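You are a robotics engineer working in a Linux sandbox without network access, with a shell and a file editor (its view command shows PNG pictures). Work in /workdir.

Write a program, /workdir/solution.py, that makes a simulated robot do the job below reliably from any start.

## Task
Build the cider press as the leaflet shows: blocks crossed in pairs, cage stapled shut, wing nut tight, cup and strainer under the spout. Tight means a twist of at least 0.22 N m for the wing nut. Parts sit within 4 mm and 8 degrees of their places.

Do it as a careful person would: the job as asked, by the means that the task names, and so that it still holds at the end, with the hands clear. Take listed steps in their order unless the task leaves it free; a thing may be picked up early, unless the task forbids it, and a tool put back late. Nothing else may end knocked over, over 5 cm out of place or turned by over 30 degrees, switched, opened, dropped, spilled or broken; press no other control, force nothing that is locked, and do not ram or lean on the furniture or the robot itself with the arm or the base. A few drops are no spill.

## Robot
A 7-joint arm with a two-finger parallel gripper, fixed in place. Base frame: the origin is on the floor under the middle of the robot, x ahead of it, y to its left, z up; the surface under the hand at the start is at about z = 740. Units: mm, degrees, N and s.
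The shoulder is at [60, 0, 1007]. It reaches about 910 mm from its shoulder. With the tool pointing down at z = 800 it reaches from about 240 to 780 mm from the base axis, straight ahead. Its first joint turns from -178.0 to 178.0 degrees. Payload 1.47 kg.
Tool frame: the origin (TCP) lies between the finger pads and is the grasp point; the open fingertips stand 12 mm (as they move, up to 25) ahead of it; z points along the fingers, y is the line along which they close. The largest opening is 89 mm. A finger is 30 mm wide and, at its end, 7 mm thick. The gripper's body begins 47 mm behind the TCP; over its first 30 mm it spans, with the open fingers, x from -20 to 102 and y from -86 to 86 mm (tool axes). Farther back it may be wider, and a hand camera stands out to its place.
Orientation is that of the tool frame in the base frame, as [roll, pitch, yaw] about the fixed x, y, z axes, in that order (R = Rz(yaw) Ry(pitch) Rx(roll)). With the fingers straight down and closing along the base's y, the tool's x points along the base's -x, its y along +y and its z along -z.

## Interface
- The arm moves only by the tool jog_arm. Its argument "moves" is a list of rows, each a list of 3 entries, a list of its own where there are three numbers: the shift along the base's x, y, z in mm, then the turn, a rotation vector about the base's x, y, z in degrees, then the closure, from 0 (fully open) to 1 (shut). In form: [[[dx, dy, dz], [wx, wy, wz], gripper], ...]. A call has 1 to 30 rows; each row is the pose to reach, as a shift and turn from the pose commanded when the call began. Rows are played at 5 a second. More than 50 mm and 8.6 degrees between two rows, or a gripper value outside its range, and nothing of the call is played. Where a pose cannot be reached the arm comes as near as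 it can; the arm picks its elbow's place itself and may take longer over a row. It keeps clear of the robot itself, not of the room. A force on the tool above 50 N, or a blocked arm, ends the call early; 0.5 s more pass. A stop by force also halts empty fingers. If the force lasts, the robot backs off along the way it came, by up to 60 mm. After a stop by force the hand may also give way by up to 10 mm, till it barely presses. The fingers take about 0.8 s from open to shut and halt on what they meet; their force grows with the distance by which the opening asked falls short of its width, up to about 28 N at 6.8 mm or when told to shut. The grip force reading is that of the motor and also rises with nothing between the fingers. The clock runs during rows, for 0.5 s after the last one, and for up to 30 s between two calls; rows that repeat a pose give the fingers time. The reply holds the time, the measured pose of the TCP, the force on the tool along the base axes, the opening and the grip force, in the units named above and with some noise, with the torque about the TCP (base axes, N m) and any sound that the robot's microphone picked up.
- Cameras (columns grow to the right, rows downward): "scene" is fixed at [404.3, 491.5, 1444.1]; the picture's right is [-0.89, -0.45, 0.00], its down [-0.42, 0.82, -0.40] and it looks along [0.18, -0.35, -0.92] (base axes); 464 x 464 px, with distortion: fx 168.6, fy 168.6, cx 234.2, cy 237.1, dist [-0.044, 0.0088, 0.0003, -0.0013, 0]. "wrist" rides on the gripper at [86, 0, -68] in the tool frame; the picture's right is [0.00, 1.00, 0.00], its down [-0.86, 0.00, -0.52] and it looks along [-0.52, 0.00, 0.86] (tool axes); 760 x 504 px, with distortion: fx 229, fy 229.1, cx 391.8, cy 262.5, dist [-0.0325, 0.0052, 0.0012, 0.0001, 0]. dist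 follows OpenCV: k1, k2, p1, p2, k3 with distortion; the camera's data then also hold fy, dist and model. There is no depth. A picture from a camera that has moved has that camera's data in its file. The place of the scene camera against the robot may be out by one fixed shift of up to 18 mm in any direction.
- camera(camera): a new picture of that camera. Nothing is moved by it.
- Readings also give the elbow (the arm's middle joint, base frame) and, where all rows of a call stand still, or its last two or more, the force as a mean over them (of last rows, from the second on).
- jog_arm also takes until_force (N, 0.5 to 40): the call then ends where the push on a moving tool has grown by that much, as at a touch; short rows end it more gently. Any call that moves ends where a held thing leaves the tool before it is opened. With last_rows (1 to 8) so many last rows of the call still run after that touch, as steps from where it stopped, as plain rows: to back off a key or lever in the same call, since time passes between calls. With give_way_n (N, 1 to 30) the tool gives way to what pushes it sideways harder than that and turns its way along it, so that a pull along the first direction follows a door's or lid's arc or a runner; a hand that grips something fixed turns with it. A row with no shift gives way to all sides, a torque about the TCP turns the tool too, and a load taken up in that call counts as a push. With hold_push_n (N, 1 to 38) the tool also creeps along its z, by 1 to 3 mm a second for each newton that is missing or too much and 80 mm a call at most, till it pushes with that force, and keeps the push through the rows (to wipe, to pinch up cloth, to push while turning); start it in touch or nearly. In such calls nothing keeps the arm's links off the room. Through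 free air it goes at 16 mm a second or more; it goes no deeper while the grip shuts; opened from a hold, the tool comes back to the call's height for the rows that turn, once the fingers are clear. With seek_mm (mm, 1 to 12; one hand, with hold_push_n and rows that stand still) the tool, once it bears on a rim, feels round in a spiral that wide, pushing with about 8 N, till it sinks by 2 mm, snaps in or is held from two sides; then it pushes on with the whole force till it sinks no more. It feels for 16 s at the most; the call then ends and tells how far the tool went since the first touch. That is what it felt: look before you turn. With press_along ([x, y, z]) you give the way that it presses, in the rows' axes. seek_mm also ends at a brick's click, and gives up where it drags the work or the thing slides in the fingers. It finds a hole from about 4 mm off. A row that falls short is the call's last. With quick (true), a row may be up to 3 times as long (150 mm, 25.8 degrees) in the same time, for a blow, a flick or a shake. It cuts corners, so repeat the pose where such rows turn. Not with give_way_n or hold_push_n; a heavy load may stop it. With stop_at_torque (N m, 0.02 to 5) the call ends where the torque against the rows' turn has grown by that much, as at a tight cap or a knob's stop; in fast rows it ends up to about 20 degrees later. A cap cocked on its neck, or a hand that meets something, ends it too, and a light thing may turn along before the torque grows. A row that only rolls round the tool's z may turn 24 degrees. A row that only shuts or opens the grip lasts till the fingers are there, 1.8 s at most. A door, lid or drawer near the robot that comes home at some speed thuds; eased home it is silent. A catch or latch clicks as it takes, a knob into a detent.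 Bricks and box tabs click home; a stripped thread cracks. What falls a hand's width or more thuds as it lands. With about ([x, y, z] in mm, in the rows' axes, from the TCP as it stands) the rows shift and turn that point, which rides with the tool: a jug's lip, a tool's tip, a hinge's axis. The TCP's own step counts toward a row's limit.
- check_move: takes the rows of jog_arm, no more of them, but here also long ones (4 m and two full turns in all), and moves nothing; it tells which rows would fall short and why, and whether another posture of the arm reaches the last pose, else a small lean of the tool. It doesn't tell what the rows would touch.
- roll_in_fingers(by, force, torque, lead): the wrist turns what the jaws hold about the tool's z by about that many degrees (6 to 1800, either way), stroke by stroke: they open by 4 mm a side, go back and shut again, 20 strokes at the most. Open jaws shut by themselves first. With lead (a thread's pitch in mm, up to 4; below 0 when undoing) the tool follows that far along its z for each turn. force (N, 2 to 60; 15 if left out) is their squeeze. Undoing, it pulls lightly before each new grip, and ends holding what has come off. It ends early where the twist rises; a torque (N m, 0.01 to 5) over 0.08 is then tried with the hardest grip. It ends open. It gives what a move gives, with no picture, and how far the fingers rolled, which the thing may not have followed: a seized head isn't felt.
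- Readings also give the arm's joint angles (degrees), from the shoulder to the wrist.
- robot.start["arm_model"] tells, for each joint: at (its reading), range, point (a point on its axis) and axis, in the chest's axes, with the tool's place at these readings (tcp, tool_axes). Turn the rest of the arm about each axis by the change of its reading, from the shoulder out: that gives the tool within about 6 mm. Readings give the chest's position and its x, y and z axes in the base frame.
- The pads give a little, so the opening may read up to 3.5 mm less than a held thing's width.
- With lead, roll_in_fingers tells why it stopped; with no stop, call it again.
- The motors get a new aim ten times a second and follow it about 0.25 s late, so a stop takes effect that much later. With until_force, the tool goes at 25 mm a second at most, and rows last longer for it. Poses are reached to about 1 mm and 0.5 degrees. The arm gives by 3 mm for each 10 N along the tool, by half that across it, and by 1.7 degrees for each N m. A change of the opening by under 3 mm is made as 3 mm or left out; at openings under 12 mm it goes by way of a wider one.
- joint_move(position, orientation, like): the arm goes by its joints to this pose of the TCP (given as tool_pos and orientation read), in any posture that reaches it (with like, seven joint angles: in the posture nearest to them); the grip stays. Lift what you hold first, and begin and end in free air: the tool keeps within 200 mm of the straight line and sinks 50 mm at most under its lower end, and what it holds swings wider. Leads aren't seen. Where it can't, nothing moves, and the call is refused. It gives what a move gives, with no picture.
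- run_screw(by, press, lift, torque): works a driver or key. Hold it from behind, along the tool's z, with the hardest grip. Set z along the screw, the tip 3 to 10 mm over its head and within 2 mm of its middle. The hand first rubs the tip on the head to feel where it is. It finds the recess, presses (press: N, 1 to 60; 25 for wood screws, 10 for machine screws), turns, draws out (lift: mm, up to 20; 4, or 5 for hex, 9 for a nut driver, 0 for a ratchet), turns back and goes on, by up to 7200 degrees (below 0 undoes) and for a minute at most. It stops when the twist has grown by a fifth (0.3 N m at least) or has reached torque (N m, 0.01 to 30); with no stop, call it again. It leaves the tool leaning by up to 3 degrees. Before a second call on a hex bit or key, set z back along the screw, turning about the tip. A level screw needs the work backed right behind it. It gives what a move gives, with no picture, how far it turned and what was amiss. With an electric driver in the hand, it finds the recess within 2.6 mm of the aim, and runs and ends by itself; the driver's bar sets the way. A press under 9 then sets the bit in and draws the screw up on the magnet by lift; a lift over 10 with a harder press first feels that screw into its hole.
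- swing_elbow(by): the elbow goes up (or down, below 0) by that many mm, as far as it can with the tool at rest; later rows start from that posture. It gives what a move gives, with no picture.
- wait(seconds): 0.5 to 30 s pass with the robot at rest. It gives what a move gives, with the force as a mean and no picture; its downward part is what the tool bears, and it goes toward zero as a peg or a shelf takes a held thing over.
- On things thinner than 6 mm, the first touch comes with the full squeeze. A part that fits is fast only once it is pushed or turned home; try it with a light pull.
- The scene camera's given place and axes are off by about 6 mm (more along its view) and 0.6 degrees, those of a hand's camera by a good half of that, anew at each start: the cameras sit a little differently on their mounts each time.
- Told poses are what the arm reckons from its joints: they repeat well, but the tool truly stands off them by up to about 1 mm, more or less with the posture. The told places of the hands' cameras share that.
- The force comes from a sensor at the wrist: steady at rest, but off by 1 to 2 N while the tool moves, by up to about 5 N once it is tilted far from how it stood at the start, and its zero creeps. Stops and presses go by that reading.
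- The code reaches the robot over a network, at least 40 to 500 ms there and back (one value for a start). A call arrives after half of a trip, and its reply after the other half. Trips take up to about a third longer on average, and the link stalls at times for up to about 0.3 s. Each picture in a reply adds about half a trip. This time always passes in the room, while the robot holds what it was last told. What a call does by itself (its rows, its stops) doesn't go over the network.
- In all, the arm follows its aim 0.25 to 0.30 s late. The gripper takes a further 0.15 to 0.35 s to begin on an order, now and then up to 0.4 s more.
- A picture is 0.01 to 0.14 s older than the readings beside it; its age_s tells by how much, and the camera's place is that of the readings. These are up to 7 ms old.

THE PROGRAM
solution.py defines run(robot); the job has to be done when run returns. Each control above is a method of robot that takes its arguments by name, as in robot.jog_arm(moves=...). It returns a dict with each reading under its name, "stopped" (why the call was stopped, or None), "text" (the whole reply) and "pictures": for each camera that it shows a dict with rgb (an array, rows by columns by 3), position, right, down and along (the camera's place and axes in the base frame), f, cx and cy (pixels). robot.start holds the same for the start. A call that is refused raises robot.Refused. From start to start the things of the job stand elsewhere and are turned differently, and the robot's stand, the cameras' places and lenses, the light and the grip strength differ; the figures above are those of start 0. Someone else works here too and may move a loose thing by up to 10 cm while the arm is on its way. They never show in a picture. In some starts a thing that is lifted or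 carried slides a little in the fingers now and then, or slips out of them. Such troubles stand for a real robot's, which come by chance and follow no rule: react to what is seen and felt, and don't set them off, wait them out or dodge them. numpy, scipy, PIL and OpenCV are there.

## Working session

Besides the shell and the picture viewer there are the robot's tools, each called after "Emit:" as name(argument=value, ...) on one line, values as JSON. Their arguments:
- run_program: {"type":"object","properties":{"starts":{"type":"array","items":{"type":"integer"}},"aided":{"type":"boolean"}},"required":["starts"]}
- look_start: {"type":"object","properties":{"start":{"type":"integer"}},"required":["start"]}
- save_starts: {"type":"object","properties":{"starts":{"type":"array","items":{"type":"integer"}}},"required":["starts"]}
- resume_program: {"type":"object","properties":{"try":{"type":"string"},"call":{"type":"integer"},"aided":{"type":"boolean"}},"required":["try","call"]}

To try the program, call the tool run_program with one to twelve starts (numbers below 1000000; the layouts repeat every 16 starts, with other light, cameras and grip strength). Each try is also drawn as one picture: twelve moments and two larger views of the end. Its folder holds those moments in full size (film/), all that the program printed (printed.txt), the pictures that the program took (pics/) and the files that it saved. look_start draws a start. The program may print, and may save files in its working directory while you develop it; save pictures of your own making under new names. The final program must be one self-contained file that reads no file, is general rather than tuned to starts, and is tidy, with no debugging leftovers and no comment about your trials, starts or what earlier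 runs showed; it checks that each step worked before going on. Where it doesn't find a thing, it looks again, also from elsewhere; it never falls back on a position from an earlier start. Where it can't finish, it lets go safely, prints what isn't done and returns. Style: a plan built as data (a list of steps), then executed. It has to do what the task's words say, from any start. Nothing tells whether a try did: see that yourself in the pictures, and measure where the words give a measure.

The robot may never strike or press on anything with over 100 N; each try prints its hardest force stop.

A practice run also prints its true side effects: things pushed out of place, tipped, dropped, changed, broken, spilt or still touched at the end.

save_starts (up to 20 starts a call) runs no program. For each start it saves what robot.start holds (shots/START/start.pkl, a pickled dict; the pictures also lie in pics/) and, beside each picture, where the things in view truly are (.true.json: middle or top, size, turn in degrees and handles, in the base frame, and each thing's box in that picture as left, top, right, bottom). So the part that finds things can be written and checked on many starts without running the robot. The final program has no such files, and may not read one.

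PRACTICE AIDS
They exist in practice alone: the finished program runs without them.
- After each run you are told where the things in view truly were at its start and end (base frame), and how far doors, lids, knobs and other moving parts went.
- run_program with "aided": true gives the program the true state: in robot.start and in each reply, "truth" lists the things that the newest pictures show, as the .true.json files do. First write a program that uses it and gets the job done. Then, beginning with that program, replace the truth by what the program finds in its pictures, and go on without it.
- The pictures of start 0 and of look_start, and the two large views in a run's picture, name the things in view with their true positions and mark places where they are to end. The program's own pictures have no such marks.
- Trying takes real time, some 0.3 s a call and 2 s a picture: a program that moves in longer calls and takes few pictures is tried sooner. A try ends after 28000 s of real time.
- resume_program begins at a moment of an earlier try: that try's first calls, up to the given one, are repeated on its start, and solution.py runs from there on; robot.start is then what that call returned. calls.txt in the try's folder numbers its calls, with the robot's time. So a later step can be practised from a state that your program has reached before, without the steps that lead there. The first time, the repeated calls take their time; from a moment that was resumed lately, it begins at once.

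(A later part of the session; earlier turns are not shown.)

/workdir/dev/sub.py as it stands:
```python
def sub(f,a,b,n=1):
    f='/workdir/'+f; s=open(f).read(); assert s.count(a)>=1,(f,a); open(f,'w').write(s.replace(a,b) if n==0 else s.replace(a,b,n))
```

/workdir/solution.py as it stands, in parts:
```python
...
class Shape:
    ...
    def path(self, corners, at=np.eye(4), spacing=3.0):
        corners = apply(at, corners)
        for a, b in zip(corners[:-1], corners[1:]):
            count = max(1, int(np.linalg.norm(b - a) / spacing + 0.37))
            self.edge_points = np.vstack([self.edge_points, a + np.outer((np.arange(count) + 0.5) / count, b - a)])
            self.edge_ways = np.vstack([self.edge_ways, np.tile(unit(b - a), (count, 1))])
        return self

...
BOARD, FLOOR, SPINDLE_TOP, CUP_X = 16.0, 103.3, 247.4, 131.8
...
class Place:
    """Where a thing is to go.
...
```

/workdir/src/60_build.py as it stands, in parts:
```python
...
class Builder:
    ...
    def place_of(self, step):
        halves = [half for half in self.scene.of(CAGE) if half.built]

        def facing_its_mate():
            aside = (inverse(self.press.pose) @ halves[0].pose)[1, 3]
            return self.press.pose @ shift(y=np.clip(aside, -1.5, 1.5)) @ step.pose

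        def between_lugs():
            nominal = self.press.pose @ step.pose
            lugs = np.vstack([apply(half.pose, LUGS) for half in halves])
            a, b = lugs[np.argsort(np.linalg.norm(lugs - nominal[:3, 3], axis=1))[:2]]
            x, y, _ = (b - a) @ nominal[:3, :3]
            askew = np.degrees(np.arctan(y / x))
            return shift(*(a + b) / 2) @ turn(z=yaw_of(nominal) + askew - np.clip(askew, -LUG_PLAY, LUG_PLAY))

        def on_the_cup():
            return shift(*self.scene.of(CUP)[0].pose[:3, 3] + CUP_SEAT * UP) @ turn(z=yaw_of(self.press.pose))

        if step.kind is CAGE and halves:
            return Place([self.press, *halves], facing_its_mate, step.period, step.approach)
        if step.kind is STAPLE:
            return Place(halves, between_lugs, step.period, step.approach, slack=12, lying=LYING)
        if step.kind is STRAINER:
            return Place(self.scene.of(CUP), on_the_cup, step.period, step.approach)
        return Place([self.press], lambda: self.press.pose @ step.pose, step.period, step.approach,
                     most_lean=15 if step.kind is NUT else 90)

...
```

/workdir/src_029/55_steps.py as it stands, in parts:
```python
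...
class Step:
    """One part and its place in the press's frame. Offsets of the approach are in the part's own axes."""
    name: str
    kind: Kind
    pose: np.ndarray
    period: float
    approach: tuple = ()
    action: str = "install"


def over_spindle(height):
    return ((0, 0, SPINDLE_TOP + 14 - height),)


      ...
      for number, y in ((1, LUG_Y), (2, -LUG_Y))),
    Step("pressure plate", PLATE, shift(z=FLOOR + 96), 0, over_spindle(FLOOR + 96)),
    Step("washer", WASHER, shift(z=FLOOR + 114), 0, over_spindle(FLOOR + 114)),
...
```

```bash
cd /workdir && cat src/25_parts.py src/35_scene.py src/00_head.py
```

```text
# ----------------------------------------------------------------- the things
# Each shape stands on z = 0 as it lies on the table. The press's x axis runs from the spindle to the spout.

TABLE = 740.0
TABLE_TOP = np.array([(-660, -230), (740, 470)])    # its corners, in the press's frame
BOARD, FLOOR, SPINDLE_TOP, CUP_X = 16.0, 103.3, 247.4, 131.8
LUG_X, LUG_Y, LUG_TOP = 12.0, 91.0, 86.0
LUGS = [(LUG_X, LUG_Y, LUG_TOP), (LUG_X, -LUG_Y, LUG_TOP)]
LUG_PLAY = 2.0      # degrees by which a staple may easily be turned in its holes
REST_TOP = 32.3
CUP_SEAT = 47.0     # how far above the foot of the cup the strainer hangs
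LYING = shift(0, 9, 6) @ turn(x=90)     # a staple on its side, from the frame in which its legs point down
LEG = 25.0
BLOCK_SIDES = 22, 20                    # as the jaws read them: its width and its height
NUT_START, NUT_SEAT, PITCH = FLOOR + 129.5, FLOOR + 119.3, 2.0
LEDGES = (BOARD, *(FLOOR + z for z in (4, 20, 36, 56, 76, 96)))     # where a fallen thing may lie on the press
STANDOFF = 45.0                         # the last look at a thing is from this far above the grip


def press_shape():
    press = Shape().box(-110.3, 173.7, -107, 107, 0, BOARD).drum(98.8, 99, FLOOR, rims=False, sides=False)
    for radius, z in ((98.8, 114.3), (93.6, 114.3), (93.6, FLOOR), (98.8, 99)):
        press.circle(radius, z, first=10, last=350)
    for angle in range(15, 360, 15):
        press.box(93.6, 98.3, -12.6, 12.6, 99, 114.3, turn(z=angle), edges=False)
    for side in (1, -1):
        press.box(-2, 2, side * 71.3, side * 87.4, FLOOR, 116)
        press.box(98.8, 117.2, side * 11.3, side * 14.7, 99.5, 112.3)
        press.box(-13, 13, -3.5, 3.5, BOARD, BOARD + 8, shift(CUP_X - 11, side * 31.5) @ turn(z=side * 18), edges=False)
    press.box(93.6, 117.2, -11.3, 11.3, 99.5, FLOOR, edges=False)
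    press.drum(6.7, FLOOR, SPINDLE_TOP - 5, rims=False).drum(4, SPINDLE_TOP - 5, SPINDLE_TOP, rims=False, sides=False)
    press.circle(4, SPINDLE_TOP).circle(27.1, BOARD, shift(CUP_X)).circle(23.8, BOARD, shift(CUP_X))
    for angle in (60, 180, 300):
        press.drum(6.5, BOARD, 99, turn(z=angle) @ shift(88.7), rims=False)
    return press


def cage_shape():
    cage = Shape()
    for stave in range(8):
        cage.box(70.7, 78.3, -11.15, 11.15, 0, 94, turn(z=(stave - 3.5) * 22.12))
    for z0, z1 in ((14, 30), (70, 86)):
        cage.circle(80.5, z0, first=-84, last=84).circle(80.5, z1, first=-84, last=84)
        for angle in range(-77, 78, 14):
            cage.box(78.3, 80, -9.8, 9.8, z0, z1, turn(z=angle), edges=False)
    for side in (1, -1):
        at = shift(LUG_X, side * LUG_Y)
        cage.drum(7.3, 69, LUG_TOP, at).circle(3.3, LUG_TOP, at)
    return cage


def moon_shape():
    moon = Shape().box(24.2, 43.4, -42.6, 42.6, 12, 26).prism(arc(65.6, -76, 76, 13), 0, 12, edges=False)
    for side in (1, -1):
        moon.prism([(1, side * 15.5), (1, side * 65.6), (16, side * 63.6), (16, side * 8)], 0, 12, edges=False)
    for z in (0, 12):
        moon.circle(65.6, z, first=-89, last=89).circle(15.5, z, first=-86, last=86)
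        moon.path([(1, 15.5, z), (1, 65.6, z)]).path([(1, -15.5, z), (1, -65.6, z)])
    return moon


def nut_shape():
    nut = Shape().drum(14.8, 0, 20).circle(7.6, 20)
    wing = [(13, 2), (21.5, 6.3), (29.7, 20.5), (29.1, 32), (26.8, 35.3), (18.2, 34.1), (13, 20)]
    for angle in (0, 180):
        nut.prism(wing, -3.9, 3.9, turn(z=angle) @ turn(x=90))
    return nut


def staple_shape():
    staple = Shape(gleams=True).rounded_box((17.5, 5.6, 8.4), 2.5, LYING @ shift(z=9))
    for side in (1, -1):
        at = LYING @ shift(side * LUG_X)
        staple.drum(1.9, -19.5, 0, at, rims=False).drum(0.6, -LEG, -19.5, at, rims=False, sides=False)
        staple.rod(*apply(at, [(0, 0, -19.5), (0, 0, -LEG)]), 1.9, 0.5, spacing=1.3)
        staple.path([(-0.3, 0, -LEG), (0.3, 0, -LEG)], at, spacing=0.2)
    return staple


def handle_shape():
    handle = Shape().drum(3.5, 14, 41, shift(45.3), rims=False)
    for z in (12.9, 42.8):
        handle.drum(3.5, 27, 43, shift(z=z) @ turn(y=90), rims=False)
    return handle.path([(29, -3.4, 44), (47, -3.4, 44), (48.8, 0, 44), (47, 3.4, 44), (29, 3.4, 44)], spacing=1.5)


def cup_shape():
    return handle_shape().drum(27, 0, 54).circle(23.9, 54).circle(27, 43.9).circle(27, 49.5)


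def strainer_shape():
    strainer = Shape().circle(29, 17).circle(26.9, 17).circle(29, 7).circle(19.9, 9).circle(15.9, 2)
    for angle in range(0, 360, 20):
        strainer.box(26.9, 28.6, -5, 5, 7, 17, turn(z=angle), edges=False)
        strainer.box(19.9, 28, -4.4, 4.4, 7, 9, turn(z=angle), edges=False)
    return strainer.drum(17, 0, 2, rims=False, sides=False)


def rest_shape():
    rest = Shape().box(-44.8, 44.8, -29.8, 29.8, 0, REST_TOP)
    for x in (-24, 24):
        for y in (-LUG_X, LUG_X):
            rest.circle(3.5, REST_TOP, shift(x, y))
    return rest


def leaflet_shape():
    """The sheet leans back along its x axis; its foot lies along y."""
    leaflet = Shape().prism([(0, 0), (0, 4), (151, 265), (190, 0)], -210, 210, turn(x=90), edges=False)
    for y in (-210, -120, -40, 40, 120, 210):
        leaflet.path([(0, y, 4.5), (136, y, 240)], spacing=8)
    return leaflet.path([(0, -210, 4), (0, 210, 4)], spacing=8)


@dataclass(eq=False)
class Stance:
    """A way to lie on the table, and the stance to which a thing is turned next on its way back upright."""
    pose: np.ndarray
    period: float
    spots: np.ndarray
    grips: list
    then: "Stance" = None

    @property
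    def drop(self):
        """How far above the table a thing that was taken from this stance is let go."""
        return 2.0 if self.then else 0.0


@dataclass(eq=False)
class Kind:
    """A kind of thing: its number, shape and turn of symmetry, the spots where it shows its colour, and its grips."""
    name: str
    count: int
    shape: Shape
    period: float
    colour: str
    spots: np.ndarray
    grips: list = ()
    heights: tuple = (0.0,)     # above the table, at which it may be found

    def __post_init__(self):
        self.stances = [Stance(self.shape.laid(shift()), self.period, self.spots, self.grips)]

    def may_topple(self, rotation, period, spots, grips, then=None):
        """Adds a stance, with those of the grips at which the hand keeps clear of the thing itself."""
        def fits(grip):
            hand, body = np.vstack(hand_skin(grip.release)), (self.shape, shift())
            return all(clearance(apply(grip.pose, hand - back * UP), [body], 1) >= 1 for back in (0, 12))
        grips = [replace(grip, axial=True) for grip in grips if fits(grip)]
        self.stances.append(Stance(self.shape.laid(rotation), period, spots, grips, then or self.stances[0]))
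        return self.stances[-1]

    def stance_at(self, pose):
        """The stance that is nearest to a pose; the first, if none is near."""
        likeness = [stance.pose[2, :3] @ pose[2, :3] for stance in self.stances]
        return self.stances[np.argmax(likeness) if max(likeness) > 0.5 else 0]

    def spots_at(self, pose):
        return apply(pose, self.stance_at(pose).spots)


def spots_along(x0, x1, y, z):
    return at_height(np.c_[np.linspace(x0, x1, 9), np.full(9, y)], z)


STAPLE_HEAD, HANDLE = spots_along(-13, 13, 0, 6), handle_shape()
LEANS, FAR_LEANS, SKEWS = (0, 12, -12, 24, -24, 35, -36, -48), (-36, -48, -56), (25, -25, 34, -34, 42, -42)
PRESS = Kind("press", 1, press_shape(), 360, "red", at_height(arc(50), FLOOR))
LEAFLET = Kind("leaflet", 1, leaflet_shape(), 360, "pale",
               np.array([(x, y, 6 + x * 1.73) for x in range(10, 71, 15) for y in range(-180, 181, 60)]))
WALL = Kind("wall", 1, Shape().box(-900, 900, 480, 600, -50, 900, edges=False), 360, "pale", np.zeros((0, 3)))
CAGE = Kind("cage half", 2, cage_shape(), 360, "wood", at_height(arc(74.5, -77.4, 77.4, 8), 94),
            [grip for gap in (0, 1, -1, 2, -2) for grip in
             pinches(turn(z=22.12 * gap) @ shift(74.8, 0, 70), 24, 11.4, (90, -90), LEANS, cost=2.5 * abs(gap))])
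DISC = Kind("drain disc", 1, Shape().drum(67.8, 0, 10).drum(13.8, 10, 24).circle(7.9, 24), 0, "wood",
            at_height(arc(50), 10), pinches(shift(z=12), 12, 27.6, (0,), (0, 20, -20, 37, 41, -40)))
MOON = Kind("half-moon board", 2, moon_shape(), 360, "wood", at_height(arc(55, -80, 80, 12), 12),
            pinches(shift(33.8, 0, 14), 12, 19.2, (90, -90), LEANS, (0, 14, -14, 24, -24))
            + pinches(shift(33.8, 0, 14), 12, 19.2, (90, -90), FAR_LEANS, skews=SKEWS))
REST = Kind("staple rest", 1, rest_shape(), 180, "wood", spots_along(-35, 35, 0, REST_TOP))
PLATE = Kind("pressure plate", 1, Shape().drum(43.8, 0, 6).drum(15.7, 6, 18).circle(8, 18), 0, "red",
             at_height(arc(32), 6), pinches(shift(z=8), 10, 31.4, (0,), LEANS))
CUP = Kind("cup", 1, cup_shape(), 360, "pale", at_height(arc(25.5), 54),
           pinches(shift(z=32), 22, 54, (0, 180), LEANS)
           + pinches(shift(z=32), 22, 54, (25, -25, 48, -48, 132, -132, 155, -155), LEANS, cost=1)
           + pinches(shift(z=47.5), 6.5, 54, (70, -70, 90, -90, 110, -110), LEANS, cost=4))
BLOCK = Kind("block", 6, Shape().box(-49.7, 49.7, -10.85, 10.85, 0, 20), 180, "wood", spots_along(-42, 42, 0, 20),
             pinches(shift(z=3), 17, BLOCK_SIDES[0], (0,), LEANS, (0, 22, -22, 30, -30))
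             + pinches(shift(z=3), 17, BLOCK_SIDES[0], (0,), FAR_LEANS, skews=SKEWS))
STRAINER = Kind("strainer", 1, strainer_shape(), 0, "grey", at_height(arc(23), 9),
                pinches(shift(z=4), 13, 58, (0,), LEANS))
WASHER = Kind("washer", 1, Shape().drum(17.6, 0, 5).circle(8.4, 5), 0, "brass", at_height(arc(13), 5),
              pinches(shift(z=-3), 8, 35.2, (0,), LEANS) + pinches(shift(z=1.6), 3.4, 35.2, (0,), LEANS, cost=5),
              (8.2, 0.0))
NUT = Kind("wing nut", 1, nut_shape(), 180, "dark",
           np.vstack([at_height(arc(11, count=9), 20), [(22, 0, 34), (-22, 0, 34)]]),
           pinches(shift(z=3), 17, 29.6, (0,), LEANS) + pinches(shift(z=18.5), 14, 59, (90,), LEANS, cost=2)
           + pinches(shift(z=3), 17, 29.6, (20, -20), FAR_LEANS, cost=3))
STAPLE = Kind("staple", 2, staple_shape(), 360, "brass", spots_along(-13, 13, 0, 12),
              pinches(shift(z=2), 9.5, 35, (90, -90), (0, 10, -10, 20, -20, 35, -35, -45, -50, -55))
              + pinches(shift(z=2), 9.5, 35, (90, -90), (0, 10, -10), (9, -9), cost=5)
              + pinches(shift(z=2), 9.5, 16.8, (0, 180), (-36, -45, -55), cost=4)
              + pinches(shift(0, 12.7, 2), 9.5, 42.6, (0, 180), (0, 6, -6), cost=6)
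              + pinches(LYING @ shift(z=3), 15, 35, (90, -90), (0, 12, -12, -24, -36), (0, 6, -6))
              + pinches(LYING @ shift(z=3), 15, 35, (90, -90), (24, -48), (0, 6, -6), cost=2)
              + pinches(LYING @ shift(z=10), 8, 11, (0, 180), (0, -12, -24, -36, -48), cost=8))
KINDS = [PRESS, LEAFLET, CAGE, DISC, MOON, REST, PLATE, CUP, BLOCK, STRAINER, WASHER, NUT, STAPLE]
TINTS = {   # the least and the most redness, yellowness and lightness, against the table's grey
    "red": ((0.55, -0.3, -2.0), (2.5, 0.5, 0.3)),
    "wood": ((0.08, 0.17, -0.9), (0.5, 0.68, 0.7)),
    "brass": ((0.0, 0.55, -0.9), (0.55, 2.5, 1.0)),
    "dark": ((-0.18, -0.18, -3.0), (0.2, 0.2, -0.3)),
    "pale": ((-0.15, -0.15, 0.03), (0.22, 0.22, 2.0)),
    "grey": ((-0.15, -0.15, -0.5), (0.15, 0.15, 1.2)),
}


def add_toppled_stances():
    """A toppled thing is taken with the hand leaning far to one side, and set up with it leaning to the other."""
    leans, on_side = (0, -20, -45, -50, -55, 35), turn(x=90)

    spots = at_height(arc(74.5, -55, 55, 6), 47)
    grips = [grip for side in (1, -1) for grip in
             pinches(turn(z=side * 77.4) @ shift(74.8, 0, 42) @ turn(x=-side * 90) @ shift(z=-8), 19, 9, (90, -90),
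                     (0, 20, -20, 38, -38, 48, -48))
             + pinches(turn(z=side * 66.4) @ shift(74.8, 0, 75), 19, 11, (90, -90), (42, -42, -52), cost=1)
             + pinches(turn(z=side * 55.3) @ shift(74.8, 0, 75), 19, 10, (90, -90), (42, -42, -52), cost=2)]
    on_its_back = CAGE.may_topple(turn(y=90), 360, spots, grips)
    for rotation in (turn(y=90) @ turn(z=11), turn(y=90) @ turn(z=-11), turn(y=-90)):
        CAGE.may_topple(rotation, 360, spots, grips)
    CAGE.may_topple(turn(x=180), 360, at_height(spots[:, :2], 0), grips, on_its_back)

    def floor_under(kind, rotation, point):
        lying = kind.shape.laid(rotation)
        return inverse(lying) @ shift(*apply(lying, point)[:2], 2.5)

    for rotation in (turn(x=30), turn(x=60), on_side):      # with its legs propped up, or on its head
        STAPLE.may_topple(rotation, 360, STAPLE_HEAD,
                          pinches(floor_under(STAPLE, rotation, 6 * UP), 12, 35, (90, -90), leans, (0, 8, -8)))
    rotation = turn(y=-90)      # on an end of its head: it is let go aslant, and settles on its side
    aslant = Stance(STAPLE.shape.laid(turn(y=-55)), 360, STAPLE_HEAD, [])
    floor = floor_under(STAPLE, rotation, (0, 12.7, 6)) @ shift(z=12)
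    STAPLE.may_topple(rotation, 360, STAPLE_HEAD, pinches(floor, 26, 42.6, (0, 180), LEANS), aslant)

    def topple_nut(rotation, then=None):
        grips = pinches(floor_under(NUT, rotation, 25 * UP), 10, 58, (90, -90), leans)
        return NUT.may_topple(rotation, 360, at_height(arc(8), 10), grips, then)
    topple_nut(on_side @ turn(z=22))
    topple_nut(on_side @ turn(z=-22))
    topple_nut(turn(x=125), topple_nut(on_side))

    for handle in (-31, 90, 211):
        rotation = on_side @ turn(z=handle)
        CUP.may_topple(rotation, 360, at_height(arc(15), 25),
                       pinches(shift(z=35) @ inverse(rotation) @ shift(z=-8), 14, 54, (90, -90), leans))

    spots, (width, height) = spots_along(-42, 42, 0, 10), BLOCK_SIDES
    on_end = BLOCK.may_topple(turn(y=-90), 180, spots, pinches(shift(25, 0, 3), 17, width, (180,), (-45, -50, -55))
                              + pinches(shift(35, 0, 10) @ turn(y=90), 14, width, (0,), (0, -20)))
    floor = shift(25, -8, 10) @ inverse(on_side)
    BLOCK.may_topple(on_side, 180, spots, pinches(floor, 18, height, (180,), leans)
                     + pinches(floor, 18, height, (0, 180), LEANS, (0, 12, -12), cost=3), on_end)


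add_toppled_stances()


@dataclass(eq=False)
class Thing:
    kind: Kind
    pose: np.ndarray
    sure: bool = True       # the last look at its place showed it there
    built: bool = False
    setbacks: int = 0
    falls: int = 0
    way_out: tuple = ()     # offsets by which it leaves a tight place, the farthest first
    failed: tuple = ()      # the grips that have gone wrong on it
    fallen: bool = False    # it is missing, and may lie in any stance and on top of others
    haunts: tuple = ()      # where it was last taken from and bound for: poses, each with its way out

    @property
    def body(self):
        return self.kind.shape, self.pose

    @property
    def middle(self):
        return apply(self.pose, self.kind.shape.middle)

    @property
    def stance(self):
        return self.kind.stance_at(self.pose)


class Scene:
    """What is known of the things on the table."""

    def __init__(self):
        self.things, self.frame = [], None

    def lay_out(self, press):
        """Places the table, and the wall behind it, by the pose of the press."""
        self.frame = level(moved(press, (TABLE - press[2, 3]) * UP))
        self.things = [thing for thing in self.things if thing.kind is not WALL] + [Thing(WALL, self.frame, built=True)]

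    def on_table(self, points, margin=0.0):
        """Which points lie over the table, that far inside its edges."""
        local = apply(inverse(self.frame), points)[..., :2]
        return ((local > TABLE_TOP[0] + margin) & (local < TABLE_TOP[1] - margin)).all(-1)

    def of(self, kind):
        return [thing for thing in self.things if thing.kind is kind]

    def bodies(self, but=None):
        return [thing.body for thing in self.things if thing is not but]

    def screens(self, but=None):
        """The bodies that are tall enough to hide others."""
        return [thing.body for thing in self.things if thing is not but and thing.sure and thing.kind is not WALL
                and (thing.built or thing.kind.shape.half[2] > 25)]

    def best_views(self, kind, pose, views, but=None):
        """The three nearest views that show most of a thing."""
        spots, screens = kind.spots_at(pose), self.screens(but)
        views = sorted(views, key=lambda view: np.linalg.norm(view.eye - pose[:3, 3]))
        return [view for view in views if view.shows(spots, screens).mean() > 0.6][:3]

    def may_be(self, kind, pose, fallen=False):
        """Whether such a thing could be there: on the table and clear of the others, or on them if it has fallen."""
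        if kind is PRESS:       # the table that it implies has to lie before the robot
            return inverse(pose)[1, 3] < TABLE_TOP[0, 1]
        if kind is LEAFLET and not (self.on_table(pose[:3, 3], 60) and pose[:3, 0] @ self.frame[:3, 1] > 0):
            return False
        spots, bodies = kind.spots_at(pose), [thing.body for thing in self.things if thing.sure]
        if fallen:
            outside = apply(pose, kind.shape.skin)
            bottom = outside[:, 2].min()
            if bottom > TABLE + 6 and clearance(outside[outside[:, 2] < bottom + 12], bodies, 6) >= 6:
                return False
            room = min(np.median([clearance(point[None], bodies) for point in points])
                       for points in (spots, (spots + at_height(spots[:, :2], bottom)) / 2))
        else:
            room = clearance(np.vstack([spots, at_height(spots[:, :2], TABLE + 4)]), bodies)
        return self.on_table(pose[:3, 3]) and room > 0.5

    def try_guess(self, kind, guess, views, fallen):
        """How well the views show such a thing near a guess, and at what pose; 0 where the colour is wrong."""
        views = self.best_views(kind, guess, views) if self.may_be(kind, guess, fallen) else []
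        if not views:
            return 0.0, guess
        tint = np.median([view.tint(kind.spots_at(guess)) for view in views], 0)
        if (tint < TINTS[kind.colour][0]).any() or (tint > TINTS[kind.colour][1]).any():
            return 0.0, guess
        pose, support = fit(kind.shape, guess, views, (5, 5, 0.5, 0.1, 0.1, 5), self.screens(), (4, 3, 2, 2, 1.5))
        if fallen and support < 0.75:
            tilted, share = fit(kind.shape, guess, views, (6, 6, 8, 8, 8, 6), self.screens(),
                                (6, 5, 4, 3, 3, 2, 2, 1.5))
            if share - 0.06 > support and apply(tilted, kind.shape.corners)[:, 2].min() > TABLE - 4:
                pose, support = tilted, share - 0.06
        if kind is STAPLE and np.mean([view.shows_brass(apply(pose, STAPLE_HEAD)) for view in views]) < 0.6:
            return 0.0, guess
        if fallen and kind is CAGE:     # its top and bottom look much alike, but for the dark lugs
            lugs = apply(pose @ shift(z=-8), LUGS)
            support -= 0.2 * max(np.median([view.tint(lugs)[2] for view in views]) + 0.6, 0)
        return support, pose

    def candidates(self, kind, lying, chart, least, fallen):
        """The poses at which a chart's pictures may show such a thing lying so, each with its merit."""
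        stance = kind.stance_at(lying)
        for spot, score in chart.matches(kind.shape, stance.period, lying, 5 if stance.then else 2):
            guesses = [spot @ turn(z=angle) @ lying for angle in ((0, 180) if stance.period > 180 else (0,))]
            tried = [self.try_guess(kind, guess, chart.views, fallen) for guess in guesses]
            support, pose = max(tried, key=itemgetter(0))
            if support + score / 2 > least:
                yield support + score / 2, pose

    def search(self, views, frame, half_sizes, kinds=KINDS, least=0.8):
        """Looks in a patch of the table for things whose places aren't known; fallen ones take several views."""
        for kind in kinds:
            wanted = kind.count - sum(thing.sure for thing in self.of(kind))
            fallen = any(thing.fallen for thing in self.of(kind))
            if wanted <= 0 or (fallen and len(views) < 2):
                continue
            chart, found = Chart(frame, half_sizes, views, self.screens()), []
            ways = [shift(z=height) for height in kind.heights + (LEDGES if fallen else ())]
            for lying in ways + [stance.pose for stance in kind.stances[1:] if fallen]:
                found += islice(self.candidates(kind, lying, chart, least, fallen), wanted + (3 if fallen else 8))
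            for guess, _ in (haunt for thing in self.of(kind) if thing.fallen for haunt in thing.haunts):
                support, pose = self.try_guess(kind, guess, views, True)
                found += [(support + 0.3, pose)] if support + 0.3 > least else []
            for _, pose in sorted(found, key=itemgetter(0), reverse=True):
                if wanted and self.may_be(kind, pose, fallen):
                    self.enter(kind, pose)
                    wanted -= 1

    def search_table(self, views, least=0.8):
        self.search(views, self.frame @ shift(*TABLE_TOP.mean(0)), np.ptp(TABLE_TOP, axis=0) / 2 + 40, least=least)

    def enter(self, kind, pose):
        """Notes a thing that was found: the nearest that had gone missing, or a new one."""
        missing = [thing for thing in self.of(kind) if not thing.sure]
        if missing:
            thing = min(missing, key=lambda thing: apart(thing.pose, pose)[0])
            thing.pose, thing.sure, thing.fallen = pose, True, False
            thing.way_out = next((way_out for haunt, way_out in thing.haunts if apart(haunt, pose)[0] < 6), ())
        else:
            self.things.append(Thing(kind, pose))

    def check_heading(self, thing, view):
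        """Makes sure which way the cup faces; its handle is too small a part of it for a fit to tell."""
        if thing.kind is CUP:
            thing.pose = by_its_handle(thing.pose, view, self.bodies(thing))

    def update(self, view, centre):
        """Checks the loose things round a place against a new picture, and finds those that have been moved."""
        for thing in self.things:
            loose = not (thing.built or thing.fallen) and np.linalg.norm(thing.middle - centre) < 300
            if loose and self.best_views(thing.kind, thing.pose, [view], thing):
                shape, screens = thing.kind.shape, self.screens(thing)
                pose, support = fit(shape, thing.pose, [view], (3, 3, 0.3, 0.1, 0.1, 3), screens, (3, 2, 1.5))
                support = (2 * support + weakest_support(shape, pose, view, screens, np.eye(3, 2))) / 3
                thing.sure = support > (0.5 if thing.sure else 0.65)
                if thing.sure:
                    thing.pose = pose
        self.search([view], shift(*centre[:2], TABLE), (300, 300), KINDS[2:])
"""Builds the cider press that the leaflet shows.

PLAN lists the parts and their places in the leaflet's order, and Builder carries it out. Things are found by fitting
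the edges of their shapes to pictures of the hand's camera. Each part is looked at before it is taken, in the hand and
after it has been let go; one that has been moved, or has slid or fallen, is found again, set upright and put in anew.

Poses are 4 x 4 matrices in the base frame. Units are mm, degrees, N and N m.
"""
```

```bash
cd /workdir && python3 - <<'E'
import sys; sys.path.insert(0,'dev')
from sub import sub
sub('src/55_steps.py','''    """One part and its place in the press's frame. Offsets of the approach are in the part's own axes."""''','''    """One part and its place in the press's frame; period, approach and drop are those of a Place."""''')
sub('src/55_steps.py','''    approach: tuple = ()
    action: str = "install"''','''    approach: tuple = ()
    drop: float = 0.0
    action: str = "install"''')
sub('src/55_steps.py','''over_spindle(FLOOR + 96)),''','''over_spindle(FLOOR + 96), drop=2),''')
sub('src/60_build.py','''step.period, step.approach,
                     most_lean=15''','''step.period, step.approach, step.drop,
                     most_lean=15''')
E
bash dev/build.sh dev/log.py; awk 'length>120{print FILENAME": "FNR}' src/*.py; ls dev; cat dev/t_81b.py | head -40; python3 -m pyflakes solution.py 2>&1 | head
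```

```text
2386 solution.py
ba.py
base.py
build.sh
cal0.npy
cam.py
cases014.pkl
crop.py
crops.py
dims.py
exp_drop.py
exp_hop.py
exp_refuse.py
exp_resume.py
exp_shove.py
exp_unwind.py
exp_unwind2.py
grips.py
held014.pkl
held_cache.py
kin.py
leaf.py
log.py
mkresume.py
mont.py
par.sh
pics.py
pmodels.py
rel.py
staple_cases.py
staple_rel.pkl
sub.py
t_12.py
t_12b.py
t_22.py
t_32.py
t_33.py
t_47.py
t_52.py
t_53.py
t_56.py
t_58.py
t_63.py
t_75.py
t_81.py
t_81b.py
t_a.py
t_b.py
t_ba.py
t_cal.py
t_cup.py
t_drag.py
t_end.py
t_fall.py
t_fall27.py
t_held.py
t_k.py
t_leaf.py
t_leaf2.py
t_leaf3.py
t_mc.py
t_mc2.py
t_mc3.py
t_nut.py
t_onend.py
t_plan.py
t_press.py
t_pressfit.py
t_rel.py
t_rel2.py
t_rel3.py
t_scene.py
t_sing.py
t_stance.py
t_staplefalls.py
t_sup.py
t_survey.py
t_survey2.py
t_wall.py
util.py
v_drops.py
v_nut.py
x_survey.py
import sys; sys.path.insert(0,'/workdir/dev')
from util import *
S=load_src(); np.set_printoptions(precision=2,suppress=True,linewidth=190)
def first_view(run):
    f=sorted(glob.glob(f'/workdir/runs/{run}/pics/000*_wrist.png'))[0]
    p=json.load(open(f[:-3]+'json')); p['rgb']=cv2.imread(f)[...,::-1]
    told=run_state(run,0)['told']; return S.View(p,S.told_camera(p)@S.inverse(told),told,88.8)
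ims=[]
for run in ('029_start81','027_start65'):
    v=first_view(run); sc=S.Scene(); ch=S.Chart(S.shift(400,0,740),(400,650),[v],[])
    for k,(spot,score) in enumerate(ch.matches(S.PRESS.shape,360,np.eye(4),2)):
        r=[sc.try_guess(S.PRESS,spot@S.turn(z=a),[v],False) for a in (0,180)]
        print(run,spot[:2,3],round(S.yaw_of(spot)),'%.2f'%score,[('%.2f'%s,round(S.yaw_of(p))) for s,p in r])
        if k==0: ims.append(draw(S,v,[(S.PRESS.shape,max(r,key=lambda x:x[0])[1])]))
        if k>2: break
run='029_start73'
for n,g in ((575,88.8),(580,76),(596,63)):
    v=run_view(S,run,n,g); ims.append(v.rgb[...,::-1])
sheet([ims[0],ims[2],ims[3],ims[4]],2)
python3.13: No module named pyflakes
```

```bash
cd /workdir && cat src/30_vision.py
```

```text
# -------------------------------------------------------------------- vision

SUM = np.ones((1, 3), np.float32)


def told_camera(picture):
    """The pose of a picture's camera as the robot tells it."""
    pose = shift(*picture["position"])
    axes = np.array([picture["right"], picture["down"], picture["along"]], float)
    pose[:3, :3] = Rotation.from_matrix(axes.T).as_matrix()
    return pose


def edge_field(image):
    """How clear the edges at each pixel are (0 to 1), with twice their normal's angle as the phase."""
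    dx, dy = (cv2.Sobel(image, -1, *order, scale=0.125) for order in ((1, 0), (0, 1)))
    square = cv2.transform(dx * dx - dy * dy, SUM) + 2j * cv2.transform(dx * dy, SUM)
    return square / (np.abs(square) + (0.012 * (cv2.transform(image, SUM) + 120)) ** 2)


def brassiness(image):
    """How nearly each pixel is as yellow as brass (0 to 1)."""
    _, green, blue = np.split(image, 3, axis=2)
    return np.clip(((green - blue) / (green + blue + 25) - 0.1) / 0.3, 0, 1)


class View:
    """A picture of the hand's camera, with the tool's pose, the camera's place on it and the jaws' opening."""

    def __init__(self, picture, tool, mount, gap):
        self.rgb = np.ascontiguousarray(picture["rgb"])
        self.smooth = cv2.GaussianBlur(self.rgb.astype(np.float32), (0, 0), 0.6)
        self.tool, self.mount, self.gap = tool, mount, gap
        self.focus = np.array([picture["f"], picture.get("fy", picture["f"])], float)
        self.centre = np.array([picture["cx"], picture["cy"]], float) - 0.5
        self.warp = np.array(picture.get("dist", np.zeros(5)), float)

    @property
    def camera(self):
        return self.tool @ self.mount

    @property
    def eye(self):
        return self.camera[:3, 3]

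    @cached_property
    def dulled(self):
        """The same view with all that is as yellow as brass painted flat, so that its gleams give no edges."""
        view, brass = copy(self), brassiness(self.smooth)
        view.smooth = self.smooth * (1 - brass) ** 2 + brass * np.float32([255, 255, 0])
        vars(view).pop("blurred_edges", None)
        return view

    def remount(self, mount):
        self.mount = mount
        vars(self).pop("dulled", None)

    def suited(self, shape):
        return self.dulled if shape.gleams else self

    @cached_property
    def blurred_edges(self):
        edges = edge_field(self.smooth)
        return cv2.GaussianBlur(np.dstack([edges.real, edges.imag]).astype(np.float32), (0, 0), 2.0)

    def project(self, points):
        """Pixels of points; those behind or far beside the camera land outside the picture."""
        local = apply(inverse(self.camera), points)
        depth = np.maximum(local[..., 2], 1e-3)
        x, y = np.clip(local[..., 0] / depth, -3, 3), np.clip(local[..., 1] / depth, -3, 3)
        k1, k2, p1, p2, k3 = self.warp
        r2 = x * x + y * y
        gain = 1 + r2 * (k1 + r2 * (k2 + r2 * k3))
        bent = [x * gain + 2 * p1 * x * y + p2 * (r2 + 2 * x * x), y * gain + p1 * (r2 + 2 * y * y) + 2 * p2 * x * y]
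        return np.stack(bent, -1) * self.focus + self.centre

    def sample(self, pixels, image=None):
        pixels = pixels.astype(np.float32)
        return cv2.remap(self.smooth if image is None else image, pixels[..., 0], pixels[..., 1], cv2.INTER_LINEAR,
                         borderMode=cv2.BORDER_REPLICATE)

    def in_frame(self, pixels, margin=4):
        return ((pixels >= margin) & (pixels < np.array(self.rgb.shape[1::-1]) - margin)).all(-1)

    def shows(self, points, things=()):
        """Which points lie in the picture, hidden neither by the hand nor by these (shape, pose) things."""
        free = self.in_frame(self.project(points))
        for shape, pose, grow in [(hand_shape(self.gap), self.tool, 1.2)] + [(*thing, -0.35) for thing in things]:
            if free.any():
                back = inverse(pose)
                free[free] = ~shape.hides(apply(back, self.eye), apply(back, points[free]), grow)
        return free

    def tint(self, points):
        """Redness, yellowness and lightness at these points, against the grey of the table round about."""
        around = at_height(np.vstack([arc(radius) for radius in range(40, 241, 40)]) + points[:, :2].mean(0), TABLE)
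        spots, table = (np.log(self.sample(self.project(where)[None])[0] + 5) for where in (points, around))
        table = table[np.argsort(np.ptp(table, axis=1) + ~self.shows(around))[:len(table) // 3]]
        red, green, blue = np.median(spots, 0) - np.median(table, 0)
        return np.array([red - green, green - blue, green])

    def shows_brass(self, points):
        return np.median(brassiness(self.sample(self.project(points)[None]))) > 0.7

    def across(self, points, ways):
        """Pixels of edge points, and unit steps in the picture across their edges."""
        pixels = self.project(points)
        along = unit(self.project(points + 0.1 * ways) - pixels)
        return pixels, along[..., ::-1] * (-1, 1)

    def steepness(self, pixels, normals, reach):
        """Offsets across each edge, the colour's slope at them, and the brightness round about."""
        offsets = np.arange(-reach - 1.0, reach + 1.01, 0.5)
        line = pixels[:, None] + offsets[:, None] * normals[:, None]
        along = np.c_[normals[:, 1], -normals[:, 0]][:, None]
        colours = (self.sample(line - along) + self.sample(line) + self.sample(line + along)) / 3
        slope = np.linalg.norm(colours[:, 2:] - colours[:, :-2], axis=2)
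        return offsets[1:-1], slope, colours.mean((1, 2))[:, None] + 40.0

    def nearest_edges(self, pixels, normals, reach):
        """For each point: how far across lies the likeliest edge of the picture, and how clear that is (0 to 1)."""
        offsets, slope, light = self.steepness(pixels, normals, reach)
        before, here, after = slope[:, :-2], slope[:, 1:-1], slope[:, 2:]
        clear = np.where((here >= before) & (here > after), np.clip((here - 2.5) / light / 0.1, 0, 1), 0.0)
        merit = clear * (here / light) ** 0.25 * np.exp(-(offsets[1:-1] / (0.6 * reach + 0.4)) ** 2)
        best = np.arange(len(pixels)), merit.argmax(1)
        fine = 0.25 * (before - after)[best] / np.minimum((before + after - 2 * here)[best], -1e-6)
        return offsets[1:-1][best[1]] + np.clip(fine, -0.25, 0.25), clear[best]


def visible_edges(shape, pose, view, others):
    """The edge points of a shape that a view shows, and their directions, in the shape's axes."""
    points, ways = shape.edges(apply(inverse(pose), view.eye))
    placed = apply(pose, points)
    end_on = np.abs((unit(placed - view.eye) * (ways @ pose[:3, :3].T)).sum(1)) > 0.97
    keep = view.shows(placed, [(shape, pose), *others]) & ~end_on
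    return points[keep], ways[keep]


def misfit(view, pose, edges, reach):
    """For placed edge points: the pixels that each moves per mm, that it is off, and how clear its edge is."""
    points, ways = apply(pose, edges[0]), edges[1] @ pose[:3, :3].T
    pixels, normals = view.across(points, ways)
    rates = np.stack([((view.project(points + 0.1 * axis) - pixels) * normals).sum(1) / 0.1 for axis in np.eye(3)], 1)
    return (points, rates, *view.nearest_edges(pixels, normals, reach))


def leverage(points, rates, frame):
    """The pixels that points move per mm along, and per degree about, the axes of a frame."""
    return np.c_[rates @ frame[:3, :3], np.radians(np.cross(points - frame[:3, 3], rates)) @ frame[:3, :3]]


def borne_out(misses, clear):
    return np.minimum(2 * clear, 1) * (np.abs(misses) < 0.9)


def best_step(equations, strayed, leeway, reach):
    """The step that best explains the misses, with outliers played down, and the share of edges borne out."""
    rows, misses, clear = (np.concatenate(part) for part in zip(*equations))
    stiffness, step = 1.0 / np.maximum(leeway, 1e-3) ** 2, np.zeros(len(leeway))
    for _ in range(4):
        trust = 0.5 * clear / (1 + ((misses - rows @ step) / (0.3 * reach)) ** 2)
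        weighted = rows.T * trust
        step = np.linalg.solve(weighted @ rows + np.diag(stiffness), weighted @ misses - stiffness * strayed)
    return step, borne_out(misses, clear).mean()


def fit(shape, guess, views, leeway, others=(), reaches=(6, 4, 3, 2, 2, 1.5, 1.5), frame=None):
    """Fits a shape's edges to pictures. Gives the pose and the share of its edges that the pictures bear out.

    leeway: how far the guess may be off along and about the axes of a frame, or the base's at the shape's middle.
    """
    frame = shift(*apply(guess, shape.middle)) if frame is None else frame
    pose, strayed, views = guess, np.zeros(6), [view.suited(shape) for view in views]
    for count, reach in enumerate(reaches):
        if count % 3 == 0:
            seen = [visible_edges(shape, pose, view, others) for view in views]
        misfits = [misfit(view, pose, edges, reach) for view, edges in zip(views, seen) if len(edges[0]) >= 8]
        if not misfits:
            return guess, 0.0
        equations = [(leverage(points, rates, frame), misses, clear) for points, rates, misses, clear in misfits]
        step, support = best_step(equations, strayed, np.array(leeway, float), reach)
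        strayed += step
        pose = frame @ shift(*strayed[:3]) @ turn(*strayed[3:]) @ inverse(frame) @ guess
    return pose, support


def weakest_support(shape, pose, view, others, axes):
    """The least share of edges borne out among those that hold a shape against any one shift along some axes."""
    edges = visible_edges(shape, pose, view, others)
    if len(edges[0]) < 8:
        return 0.0
    _, rates, misses, clear = misfit(view.suited(shape), pose, edges, 1.5)
    rates = rates @ axes
    whole = rates.T @ rates + 1e-6 * np.eye(axes.shape[1])
    return linalg.eigvalsh(rates.T * borne_out(misses, clear) @ rates, whole)[0]


def likeliest(shape, guess, view, moves, others, doubts=0.0):
    """The few unlike moves (poses that act on the guess) after which a shape's edges meet most edges of a picture."""
    points, ways = (part[::len(part) // 120 + 1] for part in visible_edges(shape, guess, view, others))
    if len(points) < 8:
        return []
    turns = (moves @ guess)[:, :3, :3].transpose(0, 2, 1)
    placed = points @ turns + (moves @ guess)[:, None, :3, 3]
    pixels, normals = view.across(placed, ways @ turns)
    edges = view.sample(pixels, view.suited(shape).blurred_edges) @ [1, -1j]
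    chosen = []
    for index in np.argsort(doubts - (edges * (normals @ [1, 1j]) ** 2).real.mean(1))[:100]:
        if all(np.linalg.norm(placed[index] - placed[other], axis=1).max() > 6 for other in chosen):
            chosen.append(index)
    return moves[chosen[:4]]


def locate(shape, guess, view, leeway, others, period, lead=0.08):
    """Fits a shape to a close view near a guess, or farther off if that leads by so much. Gives pose and support."""
    def fit_from(start):
        pose, support = fit(shape, start, [view], leeway, others)
        return pose, (support + 2 * weakest_support(shape, pose, view, others, np.eye(3, 2))) / 3

    near = fit_from(guess)
    if near[1] > 0.8 - lead:
        return near
    span, spins = np.arange(-21, 22, 3), np.outer(range(-48, 49, 6) if period else [0], UP)
    moves = moves_about(apply(guess, shape.middle), product(span, span, [0]), spins)
    far = [fit_from(move @ guess) for move in likeliest(shape, guess, view, moves, others)]
    return max([found for found in far if found[1] > near[1] + lead], key=lambda found: found[1], default=near)


def locate_held(shape, guess, point, view, others):
    """Fits a shape that the pads hold at a point. Gives its pose, and whether it has slid from the guess.

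    One view tells little along its line of sight, so the guess holds unless a slide clearly changes the picture.
    """
    closing = view.tool[:3, 1]
    across = unit(np.cross(closing, apply(guess, point) - view.eye))
    axes = np.eye(4)
    axes[:3, :3] = np.c_[across, closing, np.cross(across, closing)]

    def fit_from(start, depth):
        pose, support = fit(shape, start, [view], (2, 0.7, depth, 1.5, 3 * depth, 1.5), others, (4, 3, 2, 1.5, 1.5),
                            shift(*apply(start, point)) @ axes)
        return pose, (support + 3 * weakest_support(shape, pose, view, others, across[:, None])) / 4

    def shows_slide(pose):
        return np.abs((apply(pose, shape.corners) - apply(near, shape.corners)) @ across).max() > 2.5

    near, support = fit_from(guess, 0.5)
    if support > 0.5 or len(visible_edges(shape, guess, view, others)[0]) < 25:
        return near, False
    down = unit(closing * closing[2] - UP)
    slides, spins = np.array(list(product(np.arange(-6, 21, 2), (-3, 0, 3)))), np.arange(-40, 41, 4)
    moves = moves_about(apply(guess, point), slides @ [down, np.cross(down, closing)], np.outer(spins, closing))
    doubts = (((slides / (100, 20)) ** 2).sum(1)[:, None] + (spins / 100) ** 2).ravel()
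    far = [fit_from(move @ guess, 1.0) for move in likeliest(shape, guess, view, moves, others, doubts)]
    far = [(pose, merit) for pose, merit in far if merit > max(support + 0.2, 0.55) and shows_slide(pose)]
    return (max(far, key=lambda found: found[1])[0], True) if far else (near, False)


def by_its_handle(cup, view, others):
    """A cup's pose, turned about its axis if a view clearly speaks for its handle being elsewhere."""
    def evidence(angle):
        turned = cup @ turn(z=angle)
        edges = visible_edges(HANDLE, turned, view, [(CUP.shape, turned), *others])
        return (borne_out(*misfit(view, turned, edges, 1.5)[2:]) - 0.5).sum() if len(edges[0]) else 0.0

    best = max(range(-180, 180, 3), key=evidence)
    return cup @ turn(z=best) if evidence(best) > max(map(evidence, range(-6, 7, 3))) + 6 else cup


def moves_about(point, shifts, spins):
    """All pairs of a shift and a turn about a point, as poses."""
    turns = np.array([shift(*point) @ turn(*spin) @ shift(*-point) for spin in spins])
    return (np.array([shift(*by) for by in shifts])[:, None] @ turns).reshape(-1, 4, 4)


def calibrate(things, views, screens):
    """Refits things on the table together with the camera's place on the hand. Gives the share of edges borne out."""
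    leeway = np.array([4, 4, 8, 1, 1, 1] + [20, 20, 0.2, 5] * len(things))
    strayed = np.zeros(len(leeway))
    for count, reach in enumerate((10, 8, 6, 5, 4, 4, 3, 3, 2, 2, 2, 1.5, 1.5, 1.5)):
        if count % 3 == 0:
            seen = [(number, thing, view, visible_edges(*thing.body, view, screens(thing)))
                    for number, thing in enumerate(things) for view in views
                    if np.linalg.norm(view.eye - thing.middle) < 650]
        equations = []
        for number, thing, view, edges in seen:
            if len(edges[0]) >= 8:
                points, rates, misses, clear = misfit(view.suited(thing.kind.shape), thing.pose, edges, reach)
                rows = np.zeros((len(points), len(things), 4))
                rows[:, number] = leverage(points, rates, shift(*thing.pose[:3, 3]))[:, [0, 1, 2, 5]]
                rows = np.c_[-leverage(points, rates, view.camera), rows.reshape(len(points), -1)]
                equations.append((rows, misses, clear))
        step, support = best_step(equations, strayed, leeway, reach)
        strayed += step
        for view in views:
            view.remount(view.mount @ shift(*step[:3]) @ turn(*step[3:6]))
        for thing, (*by, angle) in zip(things, step[6:].reshape(-1, 4)):
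            thing.pose = moved(thing.pose, by, angle * UP)
    return support


class Chart:
    """A patch of the table on which the edges of several pictures are laid together, height by height."""
    CELL, COARSE = 2.0, 8

    def __init__(self, frame, half_sizes, views, others):
        self.frame, self.views, self.others, self.layers = frame, views, others, {}
        self.counts = [fft.next_fast_len(int(half / self.CELL / self.COARSE * 2) + 1) for half in half_sizes]
        self.size = tuple(self.COARSE * count for count in self.counts)
        cells = np.meshgrid(*((np.arange(count) + 0.5) * self.COARSE - 0.5 for count in self.counts))
        self.grid = self.place_of(np.stack(cells, -1).reshape(-1, 2))

    def place_of(self, cells):
        return apply(self.frame, at_height((cells - np.array(self.size) / 2) * self.CELL, 0))

    def spread(self, values):
        return cv2.resize(values.reshape(*self.counts[::-1], -1).astype(np.float32), self.size)

    def layer(self, height):
        """The spectrum of the edges' doubled directions at a height above the table."""
        if height not in self.layers:
            points, total, weights = self.grid + height * UP, 0.0, 0.02
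            for view in self.views:
                trust = view.shows(points, self.others) * (400 / np.linalg.norm(points - view.eye, axis=1)) ** 4
                if trust.any():
                    trust = self.spread(np.minimum(trust, 3))
                    total = total + trust * edge_field(view.sample(self.spread(view.project(points))))
                    weights = weights + trust
            self.layers[height] = fft.fft2(np.zeros(self.size[::-1], np.complex64) + total / weights)
        return self.layers[height]

    def matches(self, shape, period, lying, level_count):
        """The spots and headings, best first, at which the outline from above of a shape lying so meets most edges."""
        eye = shape.middle + 900 * lying[2, :3]
        points, ways = shape.edges(eye)
        keep = (np.abs(ways @ lying[2, :3]) < 0.3) & ~shape.hides(eye, points)
        points, ways = apply(lying, points[keep]), ways[keep] @ lying[:3, :3].T
        heights = np.round(points[:, 2] / 4) * 4
        levels, members = np.unique(heights, return_counts=True)
        levels = levels[np.argsort(-members)[:level_count]]
        best, yaws = np.full(self.size[::-1], -1, np.float32), np.zeros(self.size[::-1], np.float32)
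        for yaw in np.linspace(0, period, int(np.radians(period) * shape.radius / 5) + 1, endpoint=False):
            spectrum = 0
            for level in levels:
                cells = np.round(apply(turn(z=yaw), points[heights == level])[:, 1::-1] / self.CELL).astype(int)
                normals = 1j * (ways[heights == level] @ [1, 1j, 0]) * np.exp(1j * np.radians(yaw))
                pattern = np.zeros(self.size[::-1], np.complex64)
                np.add.at(pattern, tuple((cells % self.size[::-1]).T), normals ** 2)
                spectrum = spectrum + self.layer(level) * fft.fft2(pattern).conj()
            score = fft.ifft2(spectrum).real / np.isin(heights, levels).sum()
            yaws[score > best] = yaw
            best = np.maximum(best, score)
        rows, columns = np.nonzero((best == cv2.dilate(best, np.ones((13, 13)))) & (best > 0.33))
        for index in np.argsort(-best[rows, columns])[:150]:
            row, column = rows[index], columns[index]
            place = self.place_of(np.array([[column, row]]))[0]
            yield shift(*place) @ turn(z=yaw_of(self.frame) + yaws[row, column]), best[row, column]
```

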